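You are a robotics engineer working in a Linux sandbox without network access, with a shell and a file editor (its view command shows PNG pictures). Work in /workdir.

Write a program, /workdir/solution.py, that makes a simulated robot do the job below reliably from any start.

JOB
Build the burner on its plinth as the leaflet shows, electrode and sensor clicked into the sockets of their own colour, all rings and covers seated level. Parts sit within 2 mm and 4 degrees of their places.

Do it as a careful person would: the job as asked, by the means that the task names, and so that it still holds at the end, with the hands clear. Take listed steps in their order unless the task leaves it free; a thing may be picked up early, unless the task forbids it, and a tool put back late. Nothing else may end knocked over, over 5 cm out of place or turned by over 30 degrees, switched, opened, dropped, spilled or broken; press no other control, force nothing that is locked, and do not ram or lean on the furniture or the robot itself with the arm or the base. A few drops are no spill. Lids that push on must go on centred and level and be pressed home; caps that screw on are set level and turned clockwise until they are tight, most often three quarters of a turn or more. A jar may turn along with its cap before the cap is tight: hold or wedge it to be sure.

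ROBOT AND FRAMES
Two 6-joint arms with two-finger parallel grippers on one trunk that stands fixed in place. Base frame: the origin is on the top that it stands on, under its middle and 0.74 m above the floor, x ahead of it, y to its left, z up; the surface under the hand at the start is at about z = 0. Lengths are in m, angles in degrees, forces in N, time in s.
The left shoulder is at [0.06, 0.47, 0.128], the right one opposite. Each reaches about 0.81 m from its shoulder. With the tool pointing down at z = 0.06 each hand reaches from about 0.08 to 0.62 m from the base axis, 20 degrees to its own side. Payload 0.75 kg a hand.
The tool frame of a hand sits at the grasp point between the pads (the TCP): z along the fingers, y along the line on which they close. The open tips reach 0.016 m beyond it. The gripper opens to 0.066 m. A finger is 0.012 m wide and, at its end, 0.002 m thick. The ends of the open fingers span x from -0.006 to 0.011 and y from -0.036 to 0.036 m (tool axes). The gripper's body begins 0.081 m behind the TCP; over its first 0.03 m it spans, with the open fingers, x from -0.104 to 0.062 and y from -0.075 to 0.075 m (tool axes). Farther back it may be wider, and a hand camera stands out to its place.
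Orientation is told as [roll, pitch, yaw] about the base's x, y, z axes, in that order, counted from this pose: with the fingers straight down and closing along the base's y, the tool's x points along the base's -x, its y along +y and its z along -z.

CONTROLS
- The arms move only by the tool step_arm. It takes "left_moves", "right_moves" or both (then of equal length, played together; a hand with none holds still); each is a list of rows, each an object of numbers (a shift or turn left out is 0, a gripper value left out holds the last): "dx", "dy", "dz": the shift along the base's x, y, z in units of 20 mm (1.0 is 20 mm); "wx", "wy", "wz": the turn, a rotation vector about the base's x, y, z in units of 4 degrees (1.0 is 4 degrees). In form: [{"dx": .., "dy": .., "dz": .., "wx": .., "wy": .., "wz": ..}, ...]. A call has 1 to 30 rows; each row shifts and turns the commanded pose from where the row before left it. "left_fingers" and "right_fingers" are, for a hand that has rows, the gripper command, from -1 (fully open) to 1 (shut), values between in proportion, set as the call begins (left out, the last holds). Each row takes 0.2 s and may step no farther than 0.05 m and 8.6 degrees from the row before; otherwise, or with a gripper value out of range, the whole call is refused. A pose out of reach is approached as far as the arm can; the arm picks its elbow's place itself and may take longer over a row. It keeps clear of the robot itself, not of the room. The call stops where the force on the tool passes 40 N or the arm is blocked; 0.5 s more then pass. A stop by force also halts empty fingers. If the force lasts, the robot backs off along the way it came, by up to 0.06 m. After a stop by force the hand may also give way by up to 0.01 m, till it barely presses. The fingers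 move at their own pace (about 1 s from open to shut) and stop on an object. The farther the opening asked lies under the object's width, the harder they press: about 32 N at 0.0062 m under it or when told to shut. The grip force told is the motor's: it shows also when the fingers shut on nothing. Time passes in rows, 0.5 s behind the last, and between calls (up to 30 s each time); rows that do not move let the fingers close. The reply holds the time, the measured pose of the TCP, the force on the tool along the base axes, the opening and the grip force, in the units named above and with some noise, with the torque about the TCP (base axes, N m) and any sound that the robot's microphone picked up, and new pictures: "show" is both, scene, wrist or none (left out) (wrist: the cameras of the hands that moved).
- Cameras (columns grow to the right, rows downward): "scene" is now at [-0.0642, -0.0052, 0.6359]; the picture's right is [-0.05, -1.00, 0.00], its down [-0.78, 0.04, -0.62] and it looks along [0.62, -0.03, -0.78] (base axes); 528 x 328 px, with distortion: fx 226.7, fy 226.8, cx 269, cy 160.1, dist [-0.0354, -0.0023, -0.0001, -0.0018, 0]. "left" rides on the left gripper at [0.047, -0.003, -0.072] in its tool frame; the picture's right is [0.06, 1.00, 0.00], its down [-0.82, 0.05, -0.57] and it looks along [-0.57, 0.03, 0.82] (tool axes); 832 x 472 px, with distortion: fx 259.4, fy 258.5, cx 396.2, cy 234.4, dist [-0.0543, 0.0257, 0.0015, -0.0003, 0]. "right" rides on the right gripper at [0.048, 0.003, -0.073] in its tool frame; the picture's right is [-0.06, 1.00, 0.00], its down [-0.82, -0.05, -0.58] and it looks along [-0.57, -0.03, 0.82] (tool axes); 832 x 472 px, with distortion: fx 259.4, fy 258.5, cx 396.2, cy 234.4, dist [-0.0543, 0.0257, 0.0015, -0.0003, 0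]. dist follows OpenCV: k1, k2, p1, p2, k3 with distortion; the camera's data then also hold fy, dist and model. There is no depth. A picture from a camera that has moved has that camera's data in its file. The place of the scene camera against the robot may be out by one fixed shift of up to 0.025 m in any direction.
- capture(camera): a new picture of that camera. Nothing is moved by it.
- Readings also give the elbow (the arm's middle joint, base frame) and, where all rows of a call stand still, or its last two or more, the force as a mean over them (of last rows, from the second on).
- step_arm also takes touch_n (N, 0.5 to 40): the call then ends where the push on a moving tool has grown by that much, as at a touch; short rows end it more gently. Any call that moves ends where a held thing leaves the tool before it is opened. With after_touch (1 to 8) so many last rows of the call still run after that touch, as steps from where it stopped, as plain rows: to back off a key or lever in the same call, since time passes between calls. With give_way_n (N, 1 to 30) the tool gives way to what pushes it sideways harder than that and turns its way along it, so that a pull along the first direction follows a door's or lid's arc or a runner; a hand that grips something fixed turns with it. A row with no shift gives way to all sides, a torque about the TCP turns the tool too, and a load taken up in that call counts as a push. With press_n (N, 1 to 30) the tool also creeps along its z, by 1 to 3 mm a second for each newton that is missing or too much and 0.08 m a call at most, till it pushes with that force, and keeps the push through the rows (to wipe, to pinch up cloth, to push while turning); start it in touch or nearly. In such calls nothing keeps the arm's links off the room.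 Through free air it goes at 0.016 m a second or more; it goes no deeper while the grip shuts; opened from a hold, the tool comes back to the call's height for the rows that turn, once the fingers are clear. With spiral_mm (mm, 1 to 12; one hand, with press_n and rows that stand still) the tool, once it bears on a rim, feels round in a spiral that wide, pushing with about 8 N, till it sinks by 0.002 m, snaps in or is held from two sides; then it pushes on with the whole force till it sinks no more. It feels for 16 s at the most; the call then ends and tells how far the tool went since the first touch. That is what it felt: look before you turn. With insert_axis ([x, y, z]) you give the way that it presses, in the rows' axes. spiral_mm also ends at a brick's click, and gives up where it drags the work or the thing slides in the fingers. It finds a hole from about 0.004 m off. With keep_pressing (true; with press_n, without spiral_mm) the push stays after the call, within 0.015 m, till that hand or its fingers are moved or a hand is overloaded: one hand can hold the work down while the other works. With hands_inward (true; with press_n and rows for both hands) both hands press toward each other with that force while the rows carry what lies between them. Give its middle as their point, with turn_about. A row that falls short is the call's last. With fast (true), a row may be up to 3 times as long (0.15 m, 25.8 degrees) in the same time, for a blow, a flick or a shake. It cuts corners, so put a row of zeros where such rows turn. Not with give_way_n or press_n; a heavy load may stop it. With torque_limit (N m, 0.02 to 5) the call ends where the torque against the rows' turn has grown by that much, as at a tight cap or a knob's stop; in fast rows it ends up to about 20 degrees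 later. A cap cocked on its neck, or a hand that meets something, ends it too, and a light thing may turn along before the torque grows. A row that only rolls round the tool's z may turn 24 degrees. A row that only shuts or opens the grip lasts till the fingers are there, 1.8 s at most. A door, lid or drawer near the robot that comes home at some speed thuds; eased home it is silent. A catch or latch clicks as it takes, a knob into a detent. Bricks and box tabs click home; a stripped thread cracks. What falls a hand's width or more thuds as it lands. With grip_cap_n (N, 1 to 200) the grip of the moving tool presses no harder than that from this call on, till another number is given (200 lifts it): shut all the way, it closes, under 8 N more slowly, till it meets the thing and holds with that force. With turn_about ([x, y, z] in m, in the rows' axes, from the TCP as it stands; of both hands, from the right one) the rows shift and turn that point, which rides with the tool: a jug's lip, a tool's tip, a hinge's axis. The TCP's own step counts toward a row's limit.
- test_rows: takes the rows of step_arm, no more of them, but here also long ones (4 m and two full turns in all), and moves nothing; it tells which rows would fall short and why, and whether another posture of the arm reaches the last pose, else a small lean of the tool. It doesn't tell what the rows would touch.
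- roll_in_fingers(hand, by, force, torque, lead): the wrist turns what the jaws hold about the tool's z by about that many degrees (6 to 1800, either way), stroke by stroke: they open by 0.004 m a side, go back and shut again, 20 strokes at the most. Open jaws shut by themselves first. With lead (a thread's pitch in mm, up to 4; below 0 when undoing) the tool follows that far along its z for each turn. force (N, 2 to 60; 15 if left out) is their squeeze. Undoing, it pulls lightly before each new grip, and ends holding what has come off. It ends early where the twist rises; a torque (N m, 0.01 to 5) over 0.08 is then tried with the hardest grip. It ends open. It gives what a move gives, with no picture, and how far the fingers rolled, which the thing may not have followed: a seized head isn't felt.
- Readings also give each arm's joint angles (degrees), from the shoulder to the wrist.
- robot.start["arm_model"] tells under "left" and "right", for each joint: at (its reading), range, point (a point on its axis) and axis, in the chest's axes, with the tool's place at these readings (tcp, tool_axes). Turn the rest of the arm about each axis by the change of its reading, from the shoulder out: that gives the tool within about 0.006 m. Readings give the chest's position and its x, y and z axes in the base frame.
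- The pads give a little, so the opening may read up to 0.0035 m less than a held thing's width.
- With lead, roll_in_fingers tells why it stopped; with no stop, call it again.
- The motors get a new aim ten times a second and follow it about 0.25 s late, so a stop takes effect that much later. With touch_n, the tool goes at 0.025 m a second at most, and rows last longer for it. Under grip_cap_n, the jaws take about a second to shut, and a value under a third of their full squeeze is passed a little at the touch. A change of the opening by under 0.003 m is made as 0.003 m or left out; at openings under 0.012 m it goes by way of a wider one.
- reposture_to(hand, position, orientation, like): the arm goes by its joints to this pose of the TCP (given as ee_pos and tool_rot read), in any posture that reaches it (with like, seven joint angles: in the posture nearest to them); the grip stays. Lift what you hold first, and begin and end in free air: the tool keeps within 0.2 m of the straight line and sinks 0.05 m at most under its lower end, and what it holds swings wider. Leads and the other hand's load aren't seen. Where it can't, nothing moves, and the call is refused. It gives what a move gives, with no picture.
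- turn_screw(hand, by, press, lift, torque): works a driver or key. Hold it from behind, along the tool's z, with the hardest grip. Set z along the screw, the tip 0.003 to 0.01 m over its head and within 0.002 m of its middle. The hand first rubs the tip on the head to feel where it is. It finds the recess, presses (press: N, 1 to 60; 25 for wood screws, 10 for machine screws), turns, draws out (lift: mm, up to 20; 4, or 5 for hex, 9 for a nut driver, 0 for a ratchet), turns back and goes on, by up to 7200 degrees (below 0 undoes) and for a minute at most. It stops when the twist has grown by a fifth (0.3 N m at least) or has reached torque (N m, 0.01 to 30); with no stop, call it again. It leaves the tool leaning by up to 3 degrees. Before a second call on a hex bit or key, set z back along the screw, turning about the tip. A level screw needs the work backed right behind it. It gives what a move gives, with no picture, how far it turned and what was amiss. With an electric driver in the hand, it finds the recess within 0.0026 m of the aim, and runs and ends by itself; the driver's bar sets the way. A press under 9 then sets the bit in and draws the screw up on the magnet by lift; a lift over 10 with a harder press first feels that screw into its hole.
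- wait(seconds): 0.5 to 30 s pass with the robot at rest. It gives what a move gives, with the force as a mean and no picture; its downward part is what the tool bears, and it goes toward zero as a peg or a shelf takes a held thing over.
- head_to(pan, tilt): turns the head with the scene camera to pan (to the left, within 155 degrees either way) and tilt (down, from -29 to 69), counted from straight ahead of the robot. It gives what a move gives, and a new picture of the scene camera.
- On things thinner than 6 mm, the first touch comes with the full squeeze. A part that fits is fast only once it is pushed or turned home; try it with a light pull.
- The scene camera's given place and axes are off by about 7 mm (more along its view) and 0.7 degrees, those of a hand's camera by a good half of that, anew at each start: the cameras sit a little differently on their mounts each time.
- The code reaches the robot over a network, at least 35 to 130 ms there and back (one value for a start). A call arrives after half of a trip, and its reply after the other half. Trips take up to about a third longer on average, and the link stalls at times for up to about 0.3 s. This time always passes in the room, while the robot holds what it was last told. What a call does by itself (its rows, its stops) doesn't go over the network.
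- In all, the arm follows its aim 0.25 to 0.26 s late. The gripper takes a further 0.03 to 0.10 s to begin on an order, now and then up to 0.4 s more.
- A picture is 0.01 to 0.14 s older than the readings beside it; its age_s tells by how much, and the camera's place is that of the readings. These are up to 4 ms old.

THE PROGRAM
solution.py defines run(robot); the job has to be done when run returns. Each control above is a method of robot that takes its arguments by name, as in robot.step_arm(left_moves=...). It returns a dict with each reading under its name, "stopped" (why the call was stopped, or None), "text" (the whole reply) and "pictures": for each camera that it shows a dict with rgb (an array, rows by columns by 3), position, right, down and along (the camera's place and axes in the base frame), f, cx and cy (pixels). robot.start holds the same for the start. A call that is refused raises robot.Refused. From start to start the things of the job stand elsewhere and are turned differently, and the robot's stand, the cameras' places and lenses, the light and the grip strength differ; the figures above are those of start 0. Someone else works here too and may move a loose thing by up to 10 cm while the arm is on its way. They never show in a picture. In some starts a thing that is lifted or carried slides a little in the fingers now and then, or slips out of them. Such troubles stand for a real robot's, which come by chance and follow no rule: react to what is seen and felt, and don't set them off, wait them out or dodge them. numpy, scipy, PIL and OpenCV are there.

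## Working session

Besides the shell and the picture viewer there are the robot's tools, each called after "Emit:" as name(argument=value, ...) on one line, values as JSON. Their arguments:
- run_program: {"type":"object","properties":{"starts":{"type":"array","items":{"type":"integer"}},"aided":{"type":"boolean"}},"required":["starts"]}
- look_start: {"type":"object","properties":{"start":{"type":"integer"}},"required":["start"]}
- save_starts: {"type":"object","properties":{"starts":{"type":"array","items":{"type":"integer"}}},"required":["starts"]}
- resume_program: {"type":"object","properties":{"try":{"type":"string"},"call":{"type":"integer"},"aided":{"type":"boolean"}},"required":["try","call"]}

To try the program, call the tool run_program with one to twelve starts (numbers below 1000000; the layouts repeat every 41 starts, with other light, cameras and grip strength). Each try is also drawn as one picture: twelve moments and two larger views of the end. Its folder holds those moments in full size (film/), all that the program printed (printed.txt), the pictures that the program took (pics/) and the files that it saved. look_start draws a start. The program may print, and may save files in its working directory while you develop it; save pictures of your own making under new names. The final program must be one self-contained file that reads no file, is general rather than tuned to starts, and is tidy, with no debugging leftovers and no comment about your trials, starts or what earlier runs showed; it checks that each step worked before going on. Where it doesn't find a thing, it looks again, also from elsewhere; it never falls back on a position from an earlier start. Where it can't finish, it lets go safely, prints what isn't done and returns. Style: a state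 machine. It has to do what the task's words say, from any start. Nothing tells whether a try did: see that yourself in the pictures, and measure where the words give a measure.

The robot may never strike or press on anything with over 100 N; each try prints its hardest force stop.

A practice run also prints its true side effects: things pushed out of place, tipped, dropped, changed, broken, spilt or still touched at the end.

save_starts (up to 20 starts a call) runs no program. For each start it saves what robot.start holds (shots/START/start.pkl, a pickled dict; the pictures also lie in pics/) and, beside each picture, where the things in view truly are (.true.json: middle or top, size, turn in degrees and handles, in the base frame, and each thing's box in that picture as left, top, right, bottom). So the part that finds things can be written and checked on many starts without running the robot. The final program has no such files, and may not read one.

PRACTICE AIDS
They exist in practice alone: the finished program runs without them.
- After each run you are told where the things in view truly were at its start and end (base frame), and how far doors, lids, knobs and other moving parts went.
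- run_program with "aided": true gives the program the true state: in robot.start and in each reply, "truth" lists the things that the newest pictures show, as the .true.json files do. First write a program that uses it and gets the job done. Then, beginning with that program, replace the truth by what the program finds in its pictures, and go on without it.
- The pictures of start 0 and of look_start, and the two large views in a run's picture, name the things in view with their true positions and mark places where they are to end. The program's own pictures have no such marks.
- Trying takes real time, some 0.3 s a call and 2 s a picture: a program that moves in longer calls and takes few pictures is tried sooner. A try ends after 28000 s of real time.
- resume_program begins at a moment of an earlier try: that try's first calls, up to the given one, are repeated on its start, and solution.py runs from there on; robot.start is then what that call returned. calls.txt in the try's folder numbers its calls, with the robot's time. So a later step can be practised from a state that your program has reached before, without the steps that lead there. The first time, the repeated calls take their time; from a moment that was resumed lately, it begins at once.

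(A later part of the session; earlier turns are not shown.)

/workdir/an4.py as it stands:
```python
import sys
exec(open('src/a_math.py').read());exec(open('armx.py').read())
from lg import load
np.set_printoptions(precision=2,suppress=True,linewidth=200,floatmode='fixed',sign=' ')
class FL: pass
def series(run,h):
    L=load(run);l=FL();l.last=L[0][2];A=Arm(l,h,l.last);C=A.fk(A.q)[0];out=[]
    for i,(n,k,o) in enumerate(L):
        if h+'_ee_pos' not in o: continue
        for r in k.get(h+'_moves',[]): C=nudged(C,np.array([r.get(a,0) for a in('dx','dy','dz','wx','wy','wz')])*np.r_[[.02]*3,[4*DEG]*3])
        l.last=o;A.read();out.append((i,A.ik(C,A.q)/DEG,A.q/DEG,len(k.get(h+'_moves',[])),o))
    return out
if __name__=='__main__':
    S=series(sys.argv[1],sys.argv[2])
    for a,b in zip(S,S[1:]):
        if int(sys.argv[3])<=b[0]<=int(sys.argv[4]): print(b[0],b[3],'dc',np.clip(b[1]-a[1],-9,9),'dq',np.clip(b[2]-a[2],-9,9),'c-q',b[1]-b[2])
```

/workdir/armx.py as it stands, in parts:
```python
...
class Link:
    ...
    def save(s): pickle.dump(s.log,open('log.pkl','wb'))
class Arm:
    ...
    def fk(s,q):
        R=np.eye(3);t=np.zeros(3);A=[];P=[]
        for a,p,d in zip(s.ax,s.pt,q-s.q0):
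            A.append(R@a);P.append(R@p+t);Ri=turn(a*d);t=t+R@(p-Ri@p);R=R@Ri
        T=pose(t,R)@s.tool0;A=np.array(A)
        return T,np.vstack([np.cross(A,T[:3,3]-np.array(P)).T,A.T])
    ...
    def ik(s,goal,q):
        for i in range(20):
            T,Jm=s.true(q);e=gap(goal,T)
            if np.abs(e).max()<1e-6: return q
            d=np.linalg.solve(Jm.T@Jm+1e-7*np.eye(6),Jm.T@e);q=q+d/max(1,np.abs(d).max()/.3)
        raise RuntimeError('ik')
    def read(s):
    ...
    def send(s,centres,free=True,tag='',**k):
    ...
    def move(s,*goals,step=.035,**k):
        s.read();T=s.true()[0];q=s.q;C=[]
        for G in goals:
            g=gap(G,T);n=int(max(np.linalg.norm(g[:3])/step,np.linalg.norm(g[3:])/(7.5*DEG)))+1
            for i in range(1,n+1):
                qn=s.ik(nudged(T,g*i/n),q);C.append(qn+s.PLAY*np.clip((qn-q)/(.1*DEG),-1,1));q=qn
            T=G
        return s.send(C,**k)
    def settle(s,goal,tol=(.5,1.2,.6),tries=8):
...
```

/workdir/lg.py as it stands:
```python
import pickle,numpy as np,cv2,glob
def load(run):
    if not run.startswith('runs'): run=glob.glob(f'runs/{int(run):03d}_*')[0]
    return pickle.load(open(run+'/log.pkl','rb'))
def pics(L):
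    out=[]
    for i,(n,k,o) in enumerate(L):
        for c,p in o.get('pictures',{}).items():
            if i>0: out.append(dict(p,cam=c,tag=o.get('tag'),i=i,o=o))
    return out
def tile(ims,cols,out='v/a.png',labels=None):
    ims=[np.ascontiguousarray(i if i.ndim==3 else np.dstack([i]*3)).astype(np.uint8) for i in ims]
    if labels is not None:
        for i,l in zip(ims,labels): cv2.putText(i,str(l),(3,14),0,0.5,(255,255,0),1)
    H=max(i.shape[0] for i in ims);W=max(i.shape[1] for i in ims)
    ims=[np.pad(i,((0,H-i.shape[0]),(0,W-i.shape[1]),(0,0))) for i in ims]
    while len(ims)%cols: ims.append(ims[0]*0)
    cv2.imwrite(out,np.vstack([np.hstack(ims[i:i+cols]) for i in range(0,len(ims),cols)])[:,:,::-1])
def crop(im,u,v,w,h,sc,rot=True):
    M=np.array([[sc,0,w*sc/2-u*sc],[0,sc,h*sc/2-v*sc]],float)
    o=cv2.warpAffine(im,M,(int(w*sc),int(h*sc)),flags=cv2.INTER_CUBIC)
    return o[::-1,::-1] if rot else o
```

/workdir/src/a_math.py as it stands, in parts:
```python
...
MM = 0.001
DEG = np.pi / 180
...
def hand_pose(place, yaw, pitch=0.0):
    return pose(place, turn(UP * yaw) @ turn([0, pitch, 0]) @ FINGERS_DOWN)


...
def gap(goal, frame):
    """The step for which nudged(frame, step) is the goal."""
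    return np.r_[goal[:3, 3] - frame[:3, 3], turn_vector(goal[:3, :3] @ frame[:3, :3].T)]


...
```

```bash
cd /workdir; cat > an5.py <<'E'
from an4 import *
h=sys.argv[2];S=series(sys.argv[1],h)
L=load(sys.argv[1]);l=FL();l.last=L[0][2];A=Arm(l,h,l.last)
for a,b in zip(S,S[1:]):
    if int(sys.argv[3])<=b[0]<=int(sys.argv[4]) and b[3]:
        o=b[4];g=gap(A.fk(b[1]*DEG)[0],A.fk(b[2]*DEG)[0]);Jm=A.fk(b[2]*DEG)[1];F=np.array(o[h+'_contact_force']);tau=-Jm[:3].T@F
        print(b[0],b[3],'%.2f'%(o['clock']-a[4]['clock']-.2*b[3]),'dq',np.round(b[2]-a[2],1)[:5].tolist(),'c-q',(b[1]-b[2]),'xyz',np.round(g[:3]/MM,1).tolist(),'tau',np.round([tau[1]-tau[4],tau[2]-tau[4]],1).tolist())
E
python3 an5.py 7 right 2 24;echo;  python3 an5.py 9 left 2 35
```

```text
2 4 0.60 dq [9.0, 7.0, 2.3, -0.1, -9.6] c-q [-0.03  1.48 -1.67  0.09  0.35 -0.02] xyz [1.7, -3.5, -5.5] tau [2.0, -0.4]
3 1 0.70 dq [-0.1, 0.2, -1.8, -0.0, 0.0] c-q [-0.28  0.11 -0.69  0.04  0.22 -0.37] xyz [2.8, 0.1, 2.6] tau [-0.3, -0.7]
4 1 0.60 dq [-0.0, 0.0, 0.3, -0.6, 0.2] c-q [-0.08  0.29 -0.37  0.27  0.59 -0.23] xyz [-0.6, 0.7, -0.9] tau [-0.3, 0.5]
5 1 0.60 dq [0.0, 0.0, 0.8, 0.4, 0.1] c-q [-0.10  0.29 -0.92  0.31  0.78  0.18] xyz [-0.2, 0.0, 2.0] tau [-0.8, 0.5]
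6 1 0.60 dq [-0.0, -0.0, -0.4, 0.0, 0.5] c-q [-0.07  0.36 -1.29  0.08  0.50  0.02] xyz [1.1, -1.5, 3.2] tau [0.3, -0.8]
7 1 0.60 dq [0.0, 0.0, -0.4, -0.1, -0.4] c-q [-0.09  0.31 -1.08  0.19  0.56 -0.19] xyz [0.7, -0.8, 2.6] tau [-0.2, 1.0]
8 1 0.50 dq [-0.0, -0.0, 1.0, 0.1, -0.1] c-q [-0.07  0.35 -1.27  0.31  0.76 -0.02] xyz [0.0, -1.1, 3.2] tau [-1.0, -0.8]
9 1 0.60 dq [0.0, -0.0, -0.1, 0.1, 0.2] c-q [-0.13  0.34 -1.90  0.04  0.75  0.00] xyz [2.1, -1.9, 6.6] tau [-0.9, -0.5]
10 1 0.60 dq [-0.0, -0.0, -0.3, -0.2, -0.2] c-q [-0.06  0.39 -2.31 -0.05  0.86 -0.05] xyz [2.1, -2.6, 8.2] tau [-0.5, -1.0]
11 1 0.70 dq [-0.0, -0.0, -0.2, -0.0, -0.3] c-q [-0.07  0.38 -1.76  0.12  1.02 -0.01] xyz [0.8, -1.1, 5.5] tau [-0.6, -1.1]
13 8 0.60 dq [-0.7, -0.6, 10.5, 2.3, -8.6] c-q [ 0.29  1.09 -0.93 -1.23 -0.08 -0.06] xyz [2.8, -2.1, -5.7] tau [2.3, 1.3]
14 1 0.60 dq [0.2, 0.0, 0.3, -1.6, -1.2] c-q [ 0.57  0.32 -1.60 -1.33  0.46  0.49] xyz [1.1, -4.0, 5.3] tau [-0.7, 1.1]
15 1 0.60 dq [0.2, 0.0, -0.0, -0.0, 0.4] c-q [ 0.58  0.35 -1.29 -1.10  0.31  0.80] xyz [-0.1, -3.9, 3.4] tau [0.2, -1.4]
16 1 0.70 dq [-0.0, 0.0, -0.7, 0.0, 0.4] c-q [ 0.39  0.38 -1.14 -1.17 -0.02  0.49] xyz [2.0, -3.5, 2.4] tau [0.4, -1.3]
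17 1 0.60 dq [0.0, 0.0, 0.3, -0.0, -0.2] c-q [ 0.37  0.35 -0.73 -1.13 -0.15  0.39] xyz [1.6, -2.5, 0.5] tau [0.5, -0.5]
18 1 0.60 dq [-0.0, 0.0, 0.2, -0.0, -0.3] c-q [ 0.40  0.36 -1.25 -1.12  0.30  0.59] xyz [1.5, -3.0, 3.2] tau [-0.0, 1.3]
20 11 0.70 dq [-0.3, 0.0, -1.9, 1.1, 2.2] c-q [ 0.29 -1.12  2.83 -1.09 -3.64 -0.06] xyz [2.3, -2.2, -4.2] tau [1.9, 0.6]
21 1 0.60 dq [0.0, 0.5, 1.4, -1.0, -1.5] c-q [ 0.66 -0.63  2.98 -1.38 -3.95  0.61] xyz [-0.1, -3.4, -9.5] tau [2.0, 1.4]
22 1 0.50 dq [0.4, 0.1, 0.2, -0.4, -0.3] c-q [ 0.67 -1.72  2.57 -1.33 -3.78  0.68] xyz [0.4, -4.9, 3.1] tau [0.1, 0.2]
23 1 0.60 dq [0.0, -0.0, -0.0, 0.0, -0.0] c-q [ 0.47 -2.30  2.81 -1.25 -3.88  0.76] xyz [1.7, -4.0, 7.4] tau [-0.9, -1.1]
24 1 0.60 dq [0.0, -0.0, -0.1, -0.0, -0.1] c-q [ 0.45 -3.04  2.91 -1.20 -3.82  0.66] xyz [1.6, -3.6, 14.0] tau [-3.0, -2.1]
25 1 0.60 dq [-0.0, -0.4, -0.1, -0.1, 0.0] c-q [ 0.49 -3.51  2.96 -1.43 -3.60  0.58] xyz [1.6, -2.6, 18.3] tau [-4.0, -0.8]
26 1 0.60 dq [0.0, -0.0, 0.7, 0.0, -0.3] c-q [ 0.48 -2.32  2.82 -1.24 -3.48  0.54] xyz [1.0, -2.6, 7.5] tau [-1.0, 0.9]
27 1 0.60 dq [-0.0, -0.0, -0.1, -0.0, -0.0] c-q [ 0.48 -3.66  2.89 -1.21 -3.89  0.39] xyz [1.5, -4.0, 20.0] tau [-4.4, -2.1]
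28 1 0.60 dq [0.0, -0.1, 0.3, -0.1, -0.3] c-q [ 0.46 -2.39  2.61 -1.14 -3.44  0.55] xyz [1.1, -3.2, 9.3] tau [-2.2, 0.8]
30 23 0.80 dq [0.1, 3.2, -9.0, 0.1, 8.5] c-q [-0.36  1.53 -1.90  0.78  0.68 -0.13] xyz [2.0, -2.5, -4.9] tau [1.7, -0.9]
31 1 0.60 dq [-0.0, 0.3, 3.3, -0.2, -3.4] c-q [-0.47  0.25 -0.60  0.86 -0.21 -0.53] xyz [2.6, -1.7, 0.6] tau [-0.4, 0.9]
32 1 0.50 dq [0.0, -0.8, 3.2, -0.1, -2.6] c-q [-0.29 -1.31 -0.79  0.79 -0.09 -0.35] xyz [1.7, -3.5, 16.5] tau [-3.2, 0.8]
33 1 0.60 dq [0.0, -2.0, 1.3, 0.1, -1.4] c-q [-0.28 -1.39 -0.56  0.90 -0.16 -0.25] xyz [0.9, -2.9, 16.2] tau [-2.8, 1.1]
34 1 0.60 dq [-0.0, -0.4, 0.6, 0.1, -0.7] c-q [-0.26 -1.50 -0.36  0.63 -0.28 -0.38] xyz [1.5, -2.3, 16.2] tau [-3.7, 0.7]
35 1 0.60 dq [0.0, -0.1, 0.6, -0.1, -0.6] c-q [-0.28 -0.27 -1.29  0.82  0.44 -0.39] xyz [1.3, -3.0, 9.4] tau [-1.7, 0.9]Traceback (most recent call last):
  File "/workdir/an5.py", line 2, in <module>
    h=sys.argv[2];S=series(sys.argv[1],h)
                    ~~~~~~^^^^^^^^^^^^^^^
  File "/workdir/an4.py", line 11, in series
    l.last=o;A.read();out.append((i,A.ik(C,A.q)/DEG,A.q/DEG,len(k.get(h+'_moves',[])),o))
                                    ~~~~^^^^^^^
  File "<string>", line 33, in ik
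RuntimeError: ik
```

```bash
cd /workdir; cat > ex6.py <<'E'
def run(robot):
    d=Link(robot);L=Arm(d,'left',robot.start);R=Arm(d,'right',robot.start)
    H=lambda p,y,pt=0:hand_pose(p,y*DEG,pt*DEG)
    try:
        R.move(H([.28,-.36,.25],0));L.move(H([.3,-.02,.11],0));L.settle(H([.3,-.02,.11],0),tries=2)
        c=L.centre.copy()
        for j,a in((1,.8),(2,1.),(4,1.),(0,.6),(3,1.)):
            for n in(1,5):
                for sg in(1,-1,-1,1):
                    e=np.eye(6)[j]*a*DEG*sg
                    L.send([c+e*(i+1)/n for i in range(n)],free=False);c=c+e
                    L.send([c,c,c],free=False)
    finally:
        d.save()
E
cat src/a_math.py armx.py ex6.py > solution.py
sed -i "s/        raise RuntimeError('ik')/        return q/" armx.py
```

```text
(no output)
```

Emit:
run_program(starts=[35])

```text
start 35: the program ran to its end; ended at 100 s after 85 calls; force stops 0; side effects: none; picture: runs/010_start35/film.png
truly, at the start (base frame, m): burner plinth middle [0.3, -0.02, 0.023], turned -90.0 degrees; mixing tube middle [0.161, 0.04, 0.017], turned -127.0 degrees; spoked burner head middle [0.41, 0.2, 0.023], turned -50.0 degrees; brass flame ring middle [0.3, 0.325, 0.019], turned -90.0 degrees; black cover ring middle [0.42, -0.24, 0.019], turned 99.0 degrees; small brass crown middle [0.313, -0.357, 0.022], turned -111.0 degrees; small black cover middle [0.284, -0.188, 0.02], turned -108.0 degrees; spark electrode middle [0.435, -0.385, 0.036], turned -90.0 degrees; flame sensor middle [0.375, -0.385, 0.036], turned -90.0 degrees; burner parts board middle [0.34, -0.3, 0.012], turned -90.0 degrees; burner leaflet middle [0.615, 0.055, 0.133], turned -88.0 degrees; burner ring board middle [0.34, 0.26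, 0.006], turned -90.0 degrees; teal t-shirt middle [0.245, -0.648, 0.022], its own corners (two of the hem, then the upper outer ends) [[0.268, -0.699, 0.003], [0.239, -0.644, 0.002], [0.307, -0.616, 0.001], [0.13, -0.692, 0.001]], the middle of its top edge [0.21, -0.603, 0.002], 22% lying open
truly, at the end (base frame, m): burner plinth middle [0.3, -0.02, 0.023], turned -90.0 degrees; mixing tube middle [0.161, 0.04, 0.017], turned -127.0 degrees; spoked burner head middle [0.41, 0.2, 0.023], turned -50.0 degrees; brass flame ring middle [0.3, 0.325, 0.019], turned -90.0 degrees; black cover ring middle [0.42, -0.24, 0.019], turned 99.0 degrees; small brass crown middle [0.313, -0.357, 0.022], turned -111.0 degrees; small black cover middle [0.284, -0.188, 0.02], turned -108.0 degrees; spark electrode middle [0.435, -0.385, 0.036], turned -90.0 degrees; flame sensor middle [0.375, -0.385, 0.036], turned -90.0 degrees; burner parts board middle [0.34, -0.3, 0.012], turned -90.0 degrees; burner ring board middle [0.34, 0.26, 0.006], turned -90.0 degrees; burner leaflet middle [0.615, 0.055, 0.133], turned -88.0 degrees; teal t-shirt middle [0.245, -0.648, 0.022], its own corners (two of the hem, then the upper outer ends) [[0.268, -0.699, 0.003], [0.239, -0.644, 0.002], [0.307, -0.616, 0.001], [0.13, -0.692, 0.001]], the middle of its top edge [0.21, -0.603, 0.002], 22% lying open
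```

```bash
cd /workdir; cat > an5.py <<'E'
from an4 import *
h=sys.argv[2];S=series(sys.argv[1],h)
L=load(sys.argv[1]);l=FL();l.last=L[0][2];A=Arm(l,h,l.last)
f=lambda v:' '.join('%5.2f'%x if abs(x)>.025 else '    .' for x in v)
for a,b in zip(S,S[1:]):
    if int(sys.argv[3])<=b[0]<=int(sys.argv[4]) and b[3]:
        o=b[4];Jm=A.fk(b[2]*DEG)[1];F=np.array(o[h+'_contact_force']);tau=-Jm[:3].T@F;dc=b[1]-a[1];j=np.abs(dc).argmax()
        print(b[0],b[3],'j%d %5.2f'%(j,dc[j]) if abs(dc[j])>.01 else '        ','dq',f((b[2]-a[2])[:5]),'|c-q',f((b[1]-b[2])[:5]),'|tau %4.1f %4.1f'%(tau[1]-tau[4],tau[2]-tau[4]))
E
python3 an5.py 10 left 5 54
```

```text
5 1 j2 -0.29 dq     .     . -0.53 -0.03  0.37 |c-q     .  0.69 -1.51  0.21  0.48 |tau  0.5 -0.8
6 1 j1  0.79 dq  0.05     .     .     . -0.20 |c-q -0.06  1.48 -1.51  0.20  0.68 |tau  1.6  1.0
7 3          dq     .  0.04     .     .     . |c-q -0.06  1.44 -1.50  0.20  0.67 |tau  1.5  0.8
8 1 j1 -0.79 dq     .     .  0.20     . -0.20 |c-q -0.04  0.65 -1.71  0.20  0.87 |tau -0.7  1.0
9 3          dq     .     .  0.10     . -0.08 |c-q -0.03  0.68 -1.82  0.20  0.96 |tau -0.9  0.9
10 1 j1 -0.79 dq     . -0.03     . -0.07     . |c-q -0.03 -0.08 -1.85  0.27  0.93 |tau -1.4 -0.9
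11 3          dq     .     . -0.05     .  0.03 |c-q -0.03 -0.06 -1.80  0.25  0.90 |tau -1.9 -1.2
12 1 j1  0.79 dq     .     . -0.06     .  0.03 |c-q -0.03  0.70 -1.73  0.25  0.87 |tau  0.5  1.0
13 3          dq     . -0.03  0.05     . -0.03 |c-q -0.04  0.73 -1.78  0.25  0.90 |tau -0.4  0.5
14 5 j1  0.79 dq     .     .     .     . -0.18 |c-q -0.06  1.51 -1.78  0.24  1.08 |tau  1.6  1.1
15 3          dq     .     .     .     .     . |c-q -0.06  1.50 -1.80  0.24  1.08 |tau  1.4 -0.3
16 5 j1 -0.79 dq     .  0.03     .     .  0.22 |c-q -0.06  0.68 -1.81  0.23  0.86 |tau  0.2  0.8
17 3          dq     .     .     .     .     . |c-q -0.06  0.68 -1.81  0.23  0.86 |tau -0.2  0.5
18 5 j1 -0.79 dq     .     . -0.29     .  0.28 |c-q -0.05 -0.08 -1.53  0.24  0.58 |tau -1.3  0.2
19 3          dq     .     .     .     .     . |c-q -0.05 -0.07 -1.51  0.24  0.58 |tau -1.9 -0.3
20 5 j1  0.79 dq  0.03 -0.03  0.30  0.03 -0.38 |c-q -0.08  0.74 -1.80  0.21  0.95 |tau  0.6  1.7
21 3          dq     .     .     .     .     . |c-q -0.08  0.72 -1.81  0.21  0.96 |tau  0.2  1.4
22 1 j2  1.06 dq     .     .  0.75     .  0.03 |c-q -0.06  0.68 -1.50  0.23  0.91 |tau -0.7  0.9
23 3          dq     .     .  0.18     . -0.03 |c-q -0.06  0.67 -1.68  0.21  0.95 |tau -0.5  0.9
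24 1 j2 -1.06 dq     . -0.04 -1.24  0.08  0.47 |c-q -0.05  0.75 -1.50  0.12  0.50 |tau  0.7 -0.1
25 3          dq     .     .     .     .     . |c-q -0.04  0.74 -1.50  0.12  0.51 |tau -0.2  0.2
26 1 j2 -1.06 dq     .     . -0.40 -0.07 -0.18 |c-q -0.07  0.79 -2.15  0.19  0.71 |tau  0.1 -1.3
27 3          dq     .     . -0.11     .     . |c-q -0.06  0.77 -2.04  0.20  0.70 |tau  0.4 -1.1
28 1 j2  1.06 dq     .     .  0.72     . -0.23 |c-q -0.09  0.72 -1.70  0.18  0.90 |tau -0.3  1.1
29 3          dq     .     .  0.09     .     . |c-q -0.08  0.72 -1.79  0.21  0.90 |tau -0.2  1.1
30 5 j2  1.06 dq     .     .  0.40  0.09 -0.11 |c-q -0.07  0.69 -1.13  0.11  1.00 |tau  0.0  0.5
31 3          dq     .     .  0.03     .  0.03 |c-q -0.07  0.68 -1.15  0.13  0.96 |tau  0.1  0.8
32 5 j2 -1.06 dq     . -0.03 -0.86 -0.03  0.63 |c-q -0.06  0.75 -1.35  0.17  0.35 |tau  0.9 -0.8
33 3          dq     .     .     .     .     . |c-q -0.06  0.75 -1.33  0.17  0.36 |tau  0.6 -0.8
34 5 j2 -1.06 dq     . -0.03 -0.83     . -0.09 |c-q -0.06  0.81 -1.56  0.18  0.47 |tau  0.8 -1.3
35 3          dq     .     . -0.07     .     . |c-q -0.07  0.79 -1.49  0.20  0.48 |tau  0.9 -1.0
36 5 j2  1.06 dq     .  0.06  0.47     . -0.23 |c-q -0.06  0.70 -0.90  0.17  0.69 |tau  0.6  0.6
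37 3          dq     .     .  0.04     .     . |c-q -0.06  0.70 -0.94  0.17  0.68 |tau  0.4  0.5
38 1 j4  1.01 dq     .     .  0.16     .  0.79 |c-q -0.06  0.71 -1.10  0.19  0.90 |tau  0.4  0.4
39 3          dq     .     .     .     .     . |c-q -0.07  0.71 -1.13  0.19  0.89 |tau -0.1  0.1
40 1 j4 -1.01 dq     .  0.06     .     . -0.32 |c-q -0.08  0.64 -1.12  0.19  0.21 |tau  0.7  0.7
41 3          dq     . -0.04  0.30     . -0.38 |c-q -0.08  0.68 -1.42  0.21  0.59 |tau  0.3  0.5
42 1 j4 -1.01 dq     .     .     .     . -0.88 |c-q -0.06  0.66 -1.42  0.22  0.46 |tau  0.2  0.9
43 3          dq     .     .     .     .     . |c-q -0.06  0.64 -1.40  0.22  0.48 |tau -0.2  0.6
44 1 j4  1.01 dq     . -0.04  0.17     .  0.30 |c-q -0.06  0.68 -1.58  0.22  1.18 |tau -0.8  0.3
45 3          dq     .     .  0.03     .  0.05 |c-q -0.07  0.69 -1.62  0.24  1.14 |tau -0.8  0.4
46 5 j4  1.01 dq     .     .  0.05  0.03  0.98 |c-q -0.08  0.67 -1.67  0.20  1.16 |tau -0.4  0.1
47 3          dq     .     .     .     .     . |c-q -0.09  0.67 -1.69  0.20  1.15 |tau -0.3  0.2
48 5 j4 -1.01 dq     . -0.03 -0.04  0.09 -0.60 |c-q -0.09  0.70 -1.65  0.11  0.75 |tau  0.1  1.1
49 3          dq     .     .  0.05     . -0.04 |c-q -0.09  0.72 -1.70  0.11  0.79 |tau  1.0  1.3
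50 5 j4 -1.01 dq     .     .  0.11 -0.08 -0.90 |c-q -0.08  0.71 -1.81  0.19  0.69 |tau -0.9 -1.9
51 3          dq     .     . -0.07     .  0.03 |c-q -0.08  0.69 -1.73  0.19  0.66 |tau -0.2 -1.0
52 5 j4  1.01 dq     .  0.03  0.51  0.06  0.17 |c-q -0.07  0.66 -2.26  0.14  1.49 |tau -1.6  0.7
53 3          dq     .     .  0.07     .     . |c-q -0.07  0.67 -2.32  0.12  1.48 |tau -0.5  0.4
54 1 j0  0.60 dq  0.42 -0.04     .     .  0.03 |c-q  0.11  0.71 -2.34  0.11  1.45 |tau -0.9  0.1
```

```bash
cd /workdir && ls -la && ls runs && cat src/a_math.py && cat armx.py
```

```text
total 144
drwxr-xr-x  8 agent agent 4096 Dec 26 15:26 .
drwxr-xr-x 22 root  root  4096 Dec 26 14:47 ..
-rw-r--r--  1 agent agent  843 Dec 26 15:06 an1.py
-rw-r--r--  1 agent agent 1113 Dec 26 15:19 an2.py
-rw-r--r--  1 agent agent  936 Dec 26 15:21 an3.py
-rw-r--r--  1 agent agent  856 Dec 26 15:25 an4.py
-rw-r--r--  1 agent agent  570 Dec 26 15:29 an5.py
-rw-r--r--  1 agent agent 4850 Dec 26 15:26 armx.py
-rw-r--r--  1 agent agent 2780 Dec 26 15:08 base.py
-rw-r--r--  1 agent agent 1094 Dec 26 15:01 ex1.py
-rw-r--r--  1 agent agent 1078 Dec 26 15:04 ex2.py
-rw-r--r--  1 agent agent 1754 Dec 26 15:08 ex3.py
-rw-r--r--  1 agent agent 1355 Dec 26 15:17 ex4.py
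-rw-r--r--  1 agent agent 2306 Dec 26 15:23 ex5.py
-rw-r--r--  1 agent agent  593 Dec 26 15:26 ex6.py
-rw-r--r--  1 agent agent 1649 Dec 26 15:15 g_pl.py
-rw-r--r--  1 agent agent 1147 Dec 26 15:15 g_pl2.py
-rw-r--r--  1 agent agent 6570 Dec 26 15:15 geo.py
-rw-r--r--  1 agent agent   19 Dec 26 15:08 kin.py
-rw-r--r--  1 agent agent 1122 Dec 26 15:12 lg.py
-rw-r--r--  1 agent agent  710 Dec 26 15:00 mont.py
drwxr-xr-x  2 agent agent 4096 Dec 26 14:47 pics
-rw-r--r--  1 agent agent 1985 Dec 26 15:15 pl.pkl
-rw-r--r--  1 agent agent 1992 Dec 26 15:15 pl2.pkl
-rw-r--r--  1 agent agent  814 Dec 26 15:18 plot.py
drwxr-xr-x 10 agent agent 4096 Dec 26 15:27 runs
drwxr-xr-x 46 agent agent 4096 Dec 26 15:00 shots
-rw-r--r--  1 agent agent 7371 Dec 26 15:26 solution.py
drwxr-xr-x  2 agent agent 4096 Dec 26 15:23 src
drwxr-xr-x  3 agent agent 4096 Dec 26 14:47 start0
-rw-r--r--  1 agent agent  766 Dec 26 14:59 survey.py
-rw-r--r--  1 agent agent  811 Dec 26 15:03 tile.py
drwxr-xr-x  2 agent agent 4096 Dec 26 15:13 v
002_start1
005_start0
006_start0
007_start35
008_start3
008_start35
009_start35
010_start35
import cv2
import numpy as np
from scipy.spatial.transform import Rotation

MM = 0.001
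DEG = np.pi / 180
UP = np.array([0.0, 0.0, 1.0])
FINGERS_DOWN = np.diag([-1.0, 1.0, -1.0])


# ---------------------------------------------------------------- rigid motions

def turn(vector):
    return cv2.Rodrigues(np.asarray(vector, float))[0]


def turn_vector(matrix):
    return Rotation.from_matrix(matrix).as_rotvec()


def pose(place=(0, 0, 0), axes=None):
    result = np.eye(4)
    result[:3, 3] = place
    if axes is not None:
        result[:3, :3] = axes
    return result


def level_pose(x, y, z, yaw=0.0):
    return pose((x, y, z), turn(UP * yaw))


def hand_pose(place, yaw, pitch=0.0):
    return pose(place, turn(UP * yaw) @ turn([0, pitch, 0]) @ FINGERS_DOWN)


def inverse(frame):
    return pose(-frame[:3, :3].T @ frame[:3, 3], frame[:3, :3].T)


def carry(frame, points):
    return np.asarray(points, float) @ frame[:3, :3].T + frame[:3, 3]


def nudged(frame, step):
    """The frame shifted by step[:3] and turned about its origin by step[3:], both in the outer axes."""
    return pose(frame[:3, 3] + step[:3], turn(step[3:]) @ frame[:3, :3])


def shifted(frame, shift):
    return pose(frame[:3, 3] + shift, frame[:3, :3])


def gap(goal, frame):
    """The step for which nudged(frame, step) is the goal."""
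    return np.r_[goal[:3, 3] - frame[:3, 3], turn_vector(goal[:3, :3] @ frame[:3, :3].T)]


def cross_matrix(v):
    return np.array([[0, -v[2], v[1]], [v[2], 0, -v[0]], [-v[1], v[0], 0.0]])


def wrap(angle):
    return (angle + np.pi) % (2 * np.pi) - np.pi


def yaw_of(frame):
    return np.arctan2(frame[1, 0], frame[0, 0])


def tilt_of(frame):
    return np.arccos(np.clip(frame[2, 2], -1, 1))


def unit(v):
    return v / (np.linalg.norm(v, axis=-1, keepdims=True) + 1e-12)


def squared_up(columns):
    return Rotation.from_matrix(np.array(columns, float).T).as_matrix()

import pickle,time
J=[0,1,3,4,5,6]
class Link:
    def __init__(s,robot):
        s.r=robot; s.last=robot.start; s.log=[('start',{},robot.start)]; s.t0=time.time(); s.T={t['name']:t for t in robot.start.get('truth',[])}; s.txt=open('notes.txt','w')
    def call(s,name,tag='',**k):
        o=getattr(s.r,name)(**k); o['tag']=tag; o['wall']=time.time()-s.t0; s.log.append((name,k,o))
        if 'left_ee_pos' in o: s.last=o
        for t in o.get('truth',[]): s.T[t['name']]=t
        return o
    def say(s,*a): print(len(s.log)-1,s.last['clock'],*a,file=s.txt,flush=True)
    def save(s): pickle.dump(s.log,open('log.pkl','wb'))
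class Arm:
    PLAY=np.array([.2,1.2,.35,.2,.15,.2])*DEG
    JUMP=np.array([.06,.15,.13,.1,.1,.1])*DEG
    STIFF=np.array([140,130,150,70,70,70.])
    def __init__(s,link,side,start):
        s.link=link; s.side=side; m=start['arm_model'][side]; c=np.array(start['chest position'])
        s.q0=np.array(m['at'])[J]*DEG; s.pt=np.array(m['point'])[J]+c; s.ax=unit(np.array(m['axis'])[J]); s.rng=np.array(m['range'])[J]*DEG
        s.tool0=pose(np.array(m['tcp'])+c,squared_up(m['tool_axes'])); s.off=np.zeros(6); s.q=s.q0.copy(); s.read(); s.centre=s.q.copy(); s.v=-1
    def fk(s,q):
        R=np.eye(3);t=np.zeros(3);A=[];P=[]
        for a,p,d in zip(s.ax,s.pt,q-s.q0):
            A.append(R@a);P.append(R@p+t);Ri=turn(a*d);t=t+R@(p-Ri@p);R=R@Ri
        T=pose(t,R)@s.tool0;A=np.array(A)
        return T,np.vstack([np.cross(A,T[:3,3]-np.array(P)).T,A.T])
    def true(s,q=None): return s.fk((s.q if q is None else q)+s.off)
    def ik(s,goal,q):
        for i in range(20):
            T,Jm=s.true(q);e=gap(goal,T)
            if np.abs(e).max()<1e-6: return q
            d=np.linalg.solve(Jm.T@Jm+1e-7*np.eye(6),Jm.T@e);q=q+d/max(1,np.abs(d).max()/.3)
        return q
    def read(s):
        o=s.link.last;q=np.array(o[s.side+'_joint angles'])[J]*DEG
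        T=pose(o[s.side+'_ee_pos'],Rotation.from_euler('xyz',o[s.side+'_tool_rot'],degrees=True).as_matrix()@FINGERS_DOWN)
        F,Jm=s.fk(q);W=np.r_[[1/(.07*MM)]*3,[1/(.04*DEG)]*3]
        s.q=q+np.linalg.lstsq(np.vstack([Jm*W[:,None],np.eye(6)/(.04*DEG)]),np.r_[gap(T,F)*W,np.zeros(6)],rcond=None)[0]
    def send(s,centres,free=True,tag='',**k):
        rows=[]
        for c in centres:
            g=gap(s.fk(c)[0],s.fk(s.centre)[0]);n=int(max(np.linalg.norm(g[:3])/.049,np.linalg.norm(g[3:])/(8.4*DEG)))+1
            rows+=[dict(zip(('dx','dy','dz','wx','wy','wz'),(np.r_[g[:3]/.02,g[3:]/(4*DEG)]/n).tolist()))]*n;s.centre=np.array(c)
        while rows:
            o=s.link.call('step_arm',tag=tag,**{s.side+'_moves':rows[:30]},**(k if len(rows)<=30 else {}));rows=rows[30:]
            x=[l for l in o['text'].split('\n') if not l.startswith(('left_','right_','chest','head','clock','left joints','right joints'))]
            if x or o['stopped']: s.link.say('!!',o['stopped'],x)
        s.read()
        if free: s.centre=s.q+np.clip(s.centre-s.q,-s.PLAY,s.PLAY)
        return o
    def move(s,*goals,step=.035,**k):
        s.read();T=s.true()[0];q=s.q;C=[]
        for G in goals:
            g=gap(G,T);n=int(max(np.linalg.norm(g[:3])/step,np.linalg.norm(g[3:])/(7.5*DEG)))+1
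            for i in range(1,n+1):
                qn=s.ik(nudged(T,g*i/n),q);C.append(qn+s.PLAY*np.clip((qn-q)/(.1*DEG),-1,1));q=qn
            T=G
        return s.send(C,**k)
    def settle(s,goal,tol=(.5,1.2,.6),tries=8):
        W=1/np.array([tol[0]*MM]*2+[tol[1]*MM]+[tol[2]*DEG]*3);stuck=np.zeros(6);hist=[]
        for it in range(tries+1):
            T,Jm=s.true();e=gap(goal,T)*W;A=Jm*W[:,None];hist.append(round(float(max(np.hypot(*e[:2]),abs(e[2]),np.linalg.norm(e[3:]))),1))
            if hist[-1]<=1 or it==tries: break
            noise=(A*A).sum(0)*s.JUMP**2;best=(np.inf,)
            for m in range(1,64):
                use=np.array([m>>i&1 for i in range(6)],bool);d=np.zeros(6);d[use]=np.linalg.solve(A[:,use].T@A[:,use]+np.eye(use.sum())*.3/DEG**2,A[:,use].T@e)
                c=((e-A@d)**2).sum()+noise[use].sum()*.5
                if c<best[0]: best=(c,d)
            d=best[1];sg=np.sign(d);q=s.q
            s.send([q+d+sg*(s.PLAY+np.where(stuck*sg>0,np.abs(stuck),0))])
            still=(sg!=0)&((s.q-q)*sg<.3*np.abs(d));stuck=np.where(still,np.where(stuck*sg>0,stuck,0)+sg*s.PLAY*.15,0)
        s.send([s.q]);e=gap(goal,s.true()[0]);s.link.say('settle',hist,np.round(e[:3]/MM,1),np.round(e[3:]/DEG,1))
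    def grip(s,width,**k):
        o=s.link.call('step_arm',**{s.side+'_moves':[{}],s.side+'_fingers':float(np.clip(1-2*width/.066,-1,1))},**k);s.read()
        s.link.say('grip',width,o[s.side+'_opening'],o[s.side+'_gripper_force'],o['stopped'])
    def pic(s,tag):
        o=s.link.call('capture',tag=tag,camera=s.side);o['state']={k:v for k,v in s.link.last.items() if k not in('pictures','state')};return o['pictures'][s.side]
```

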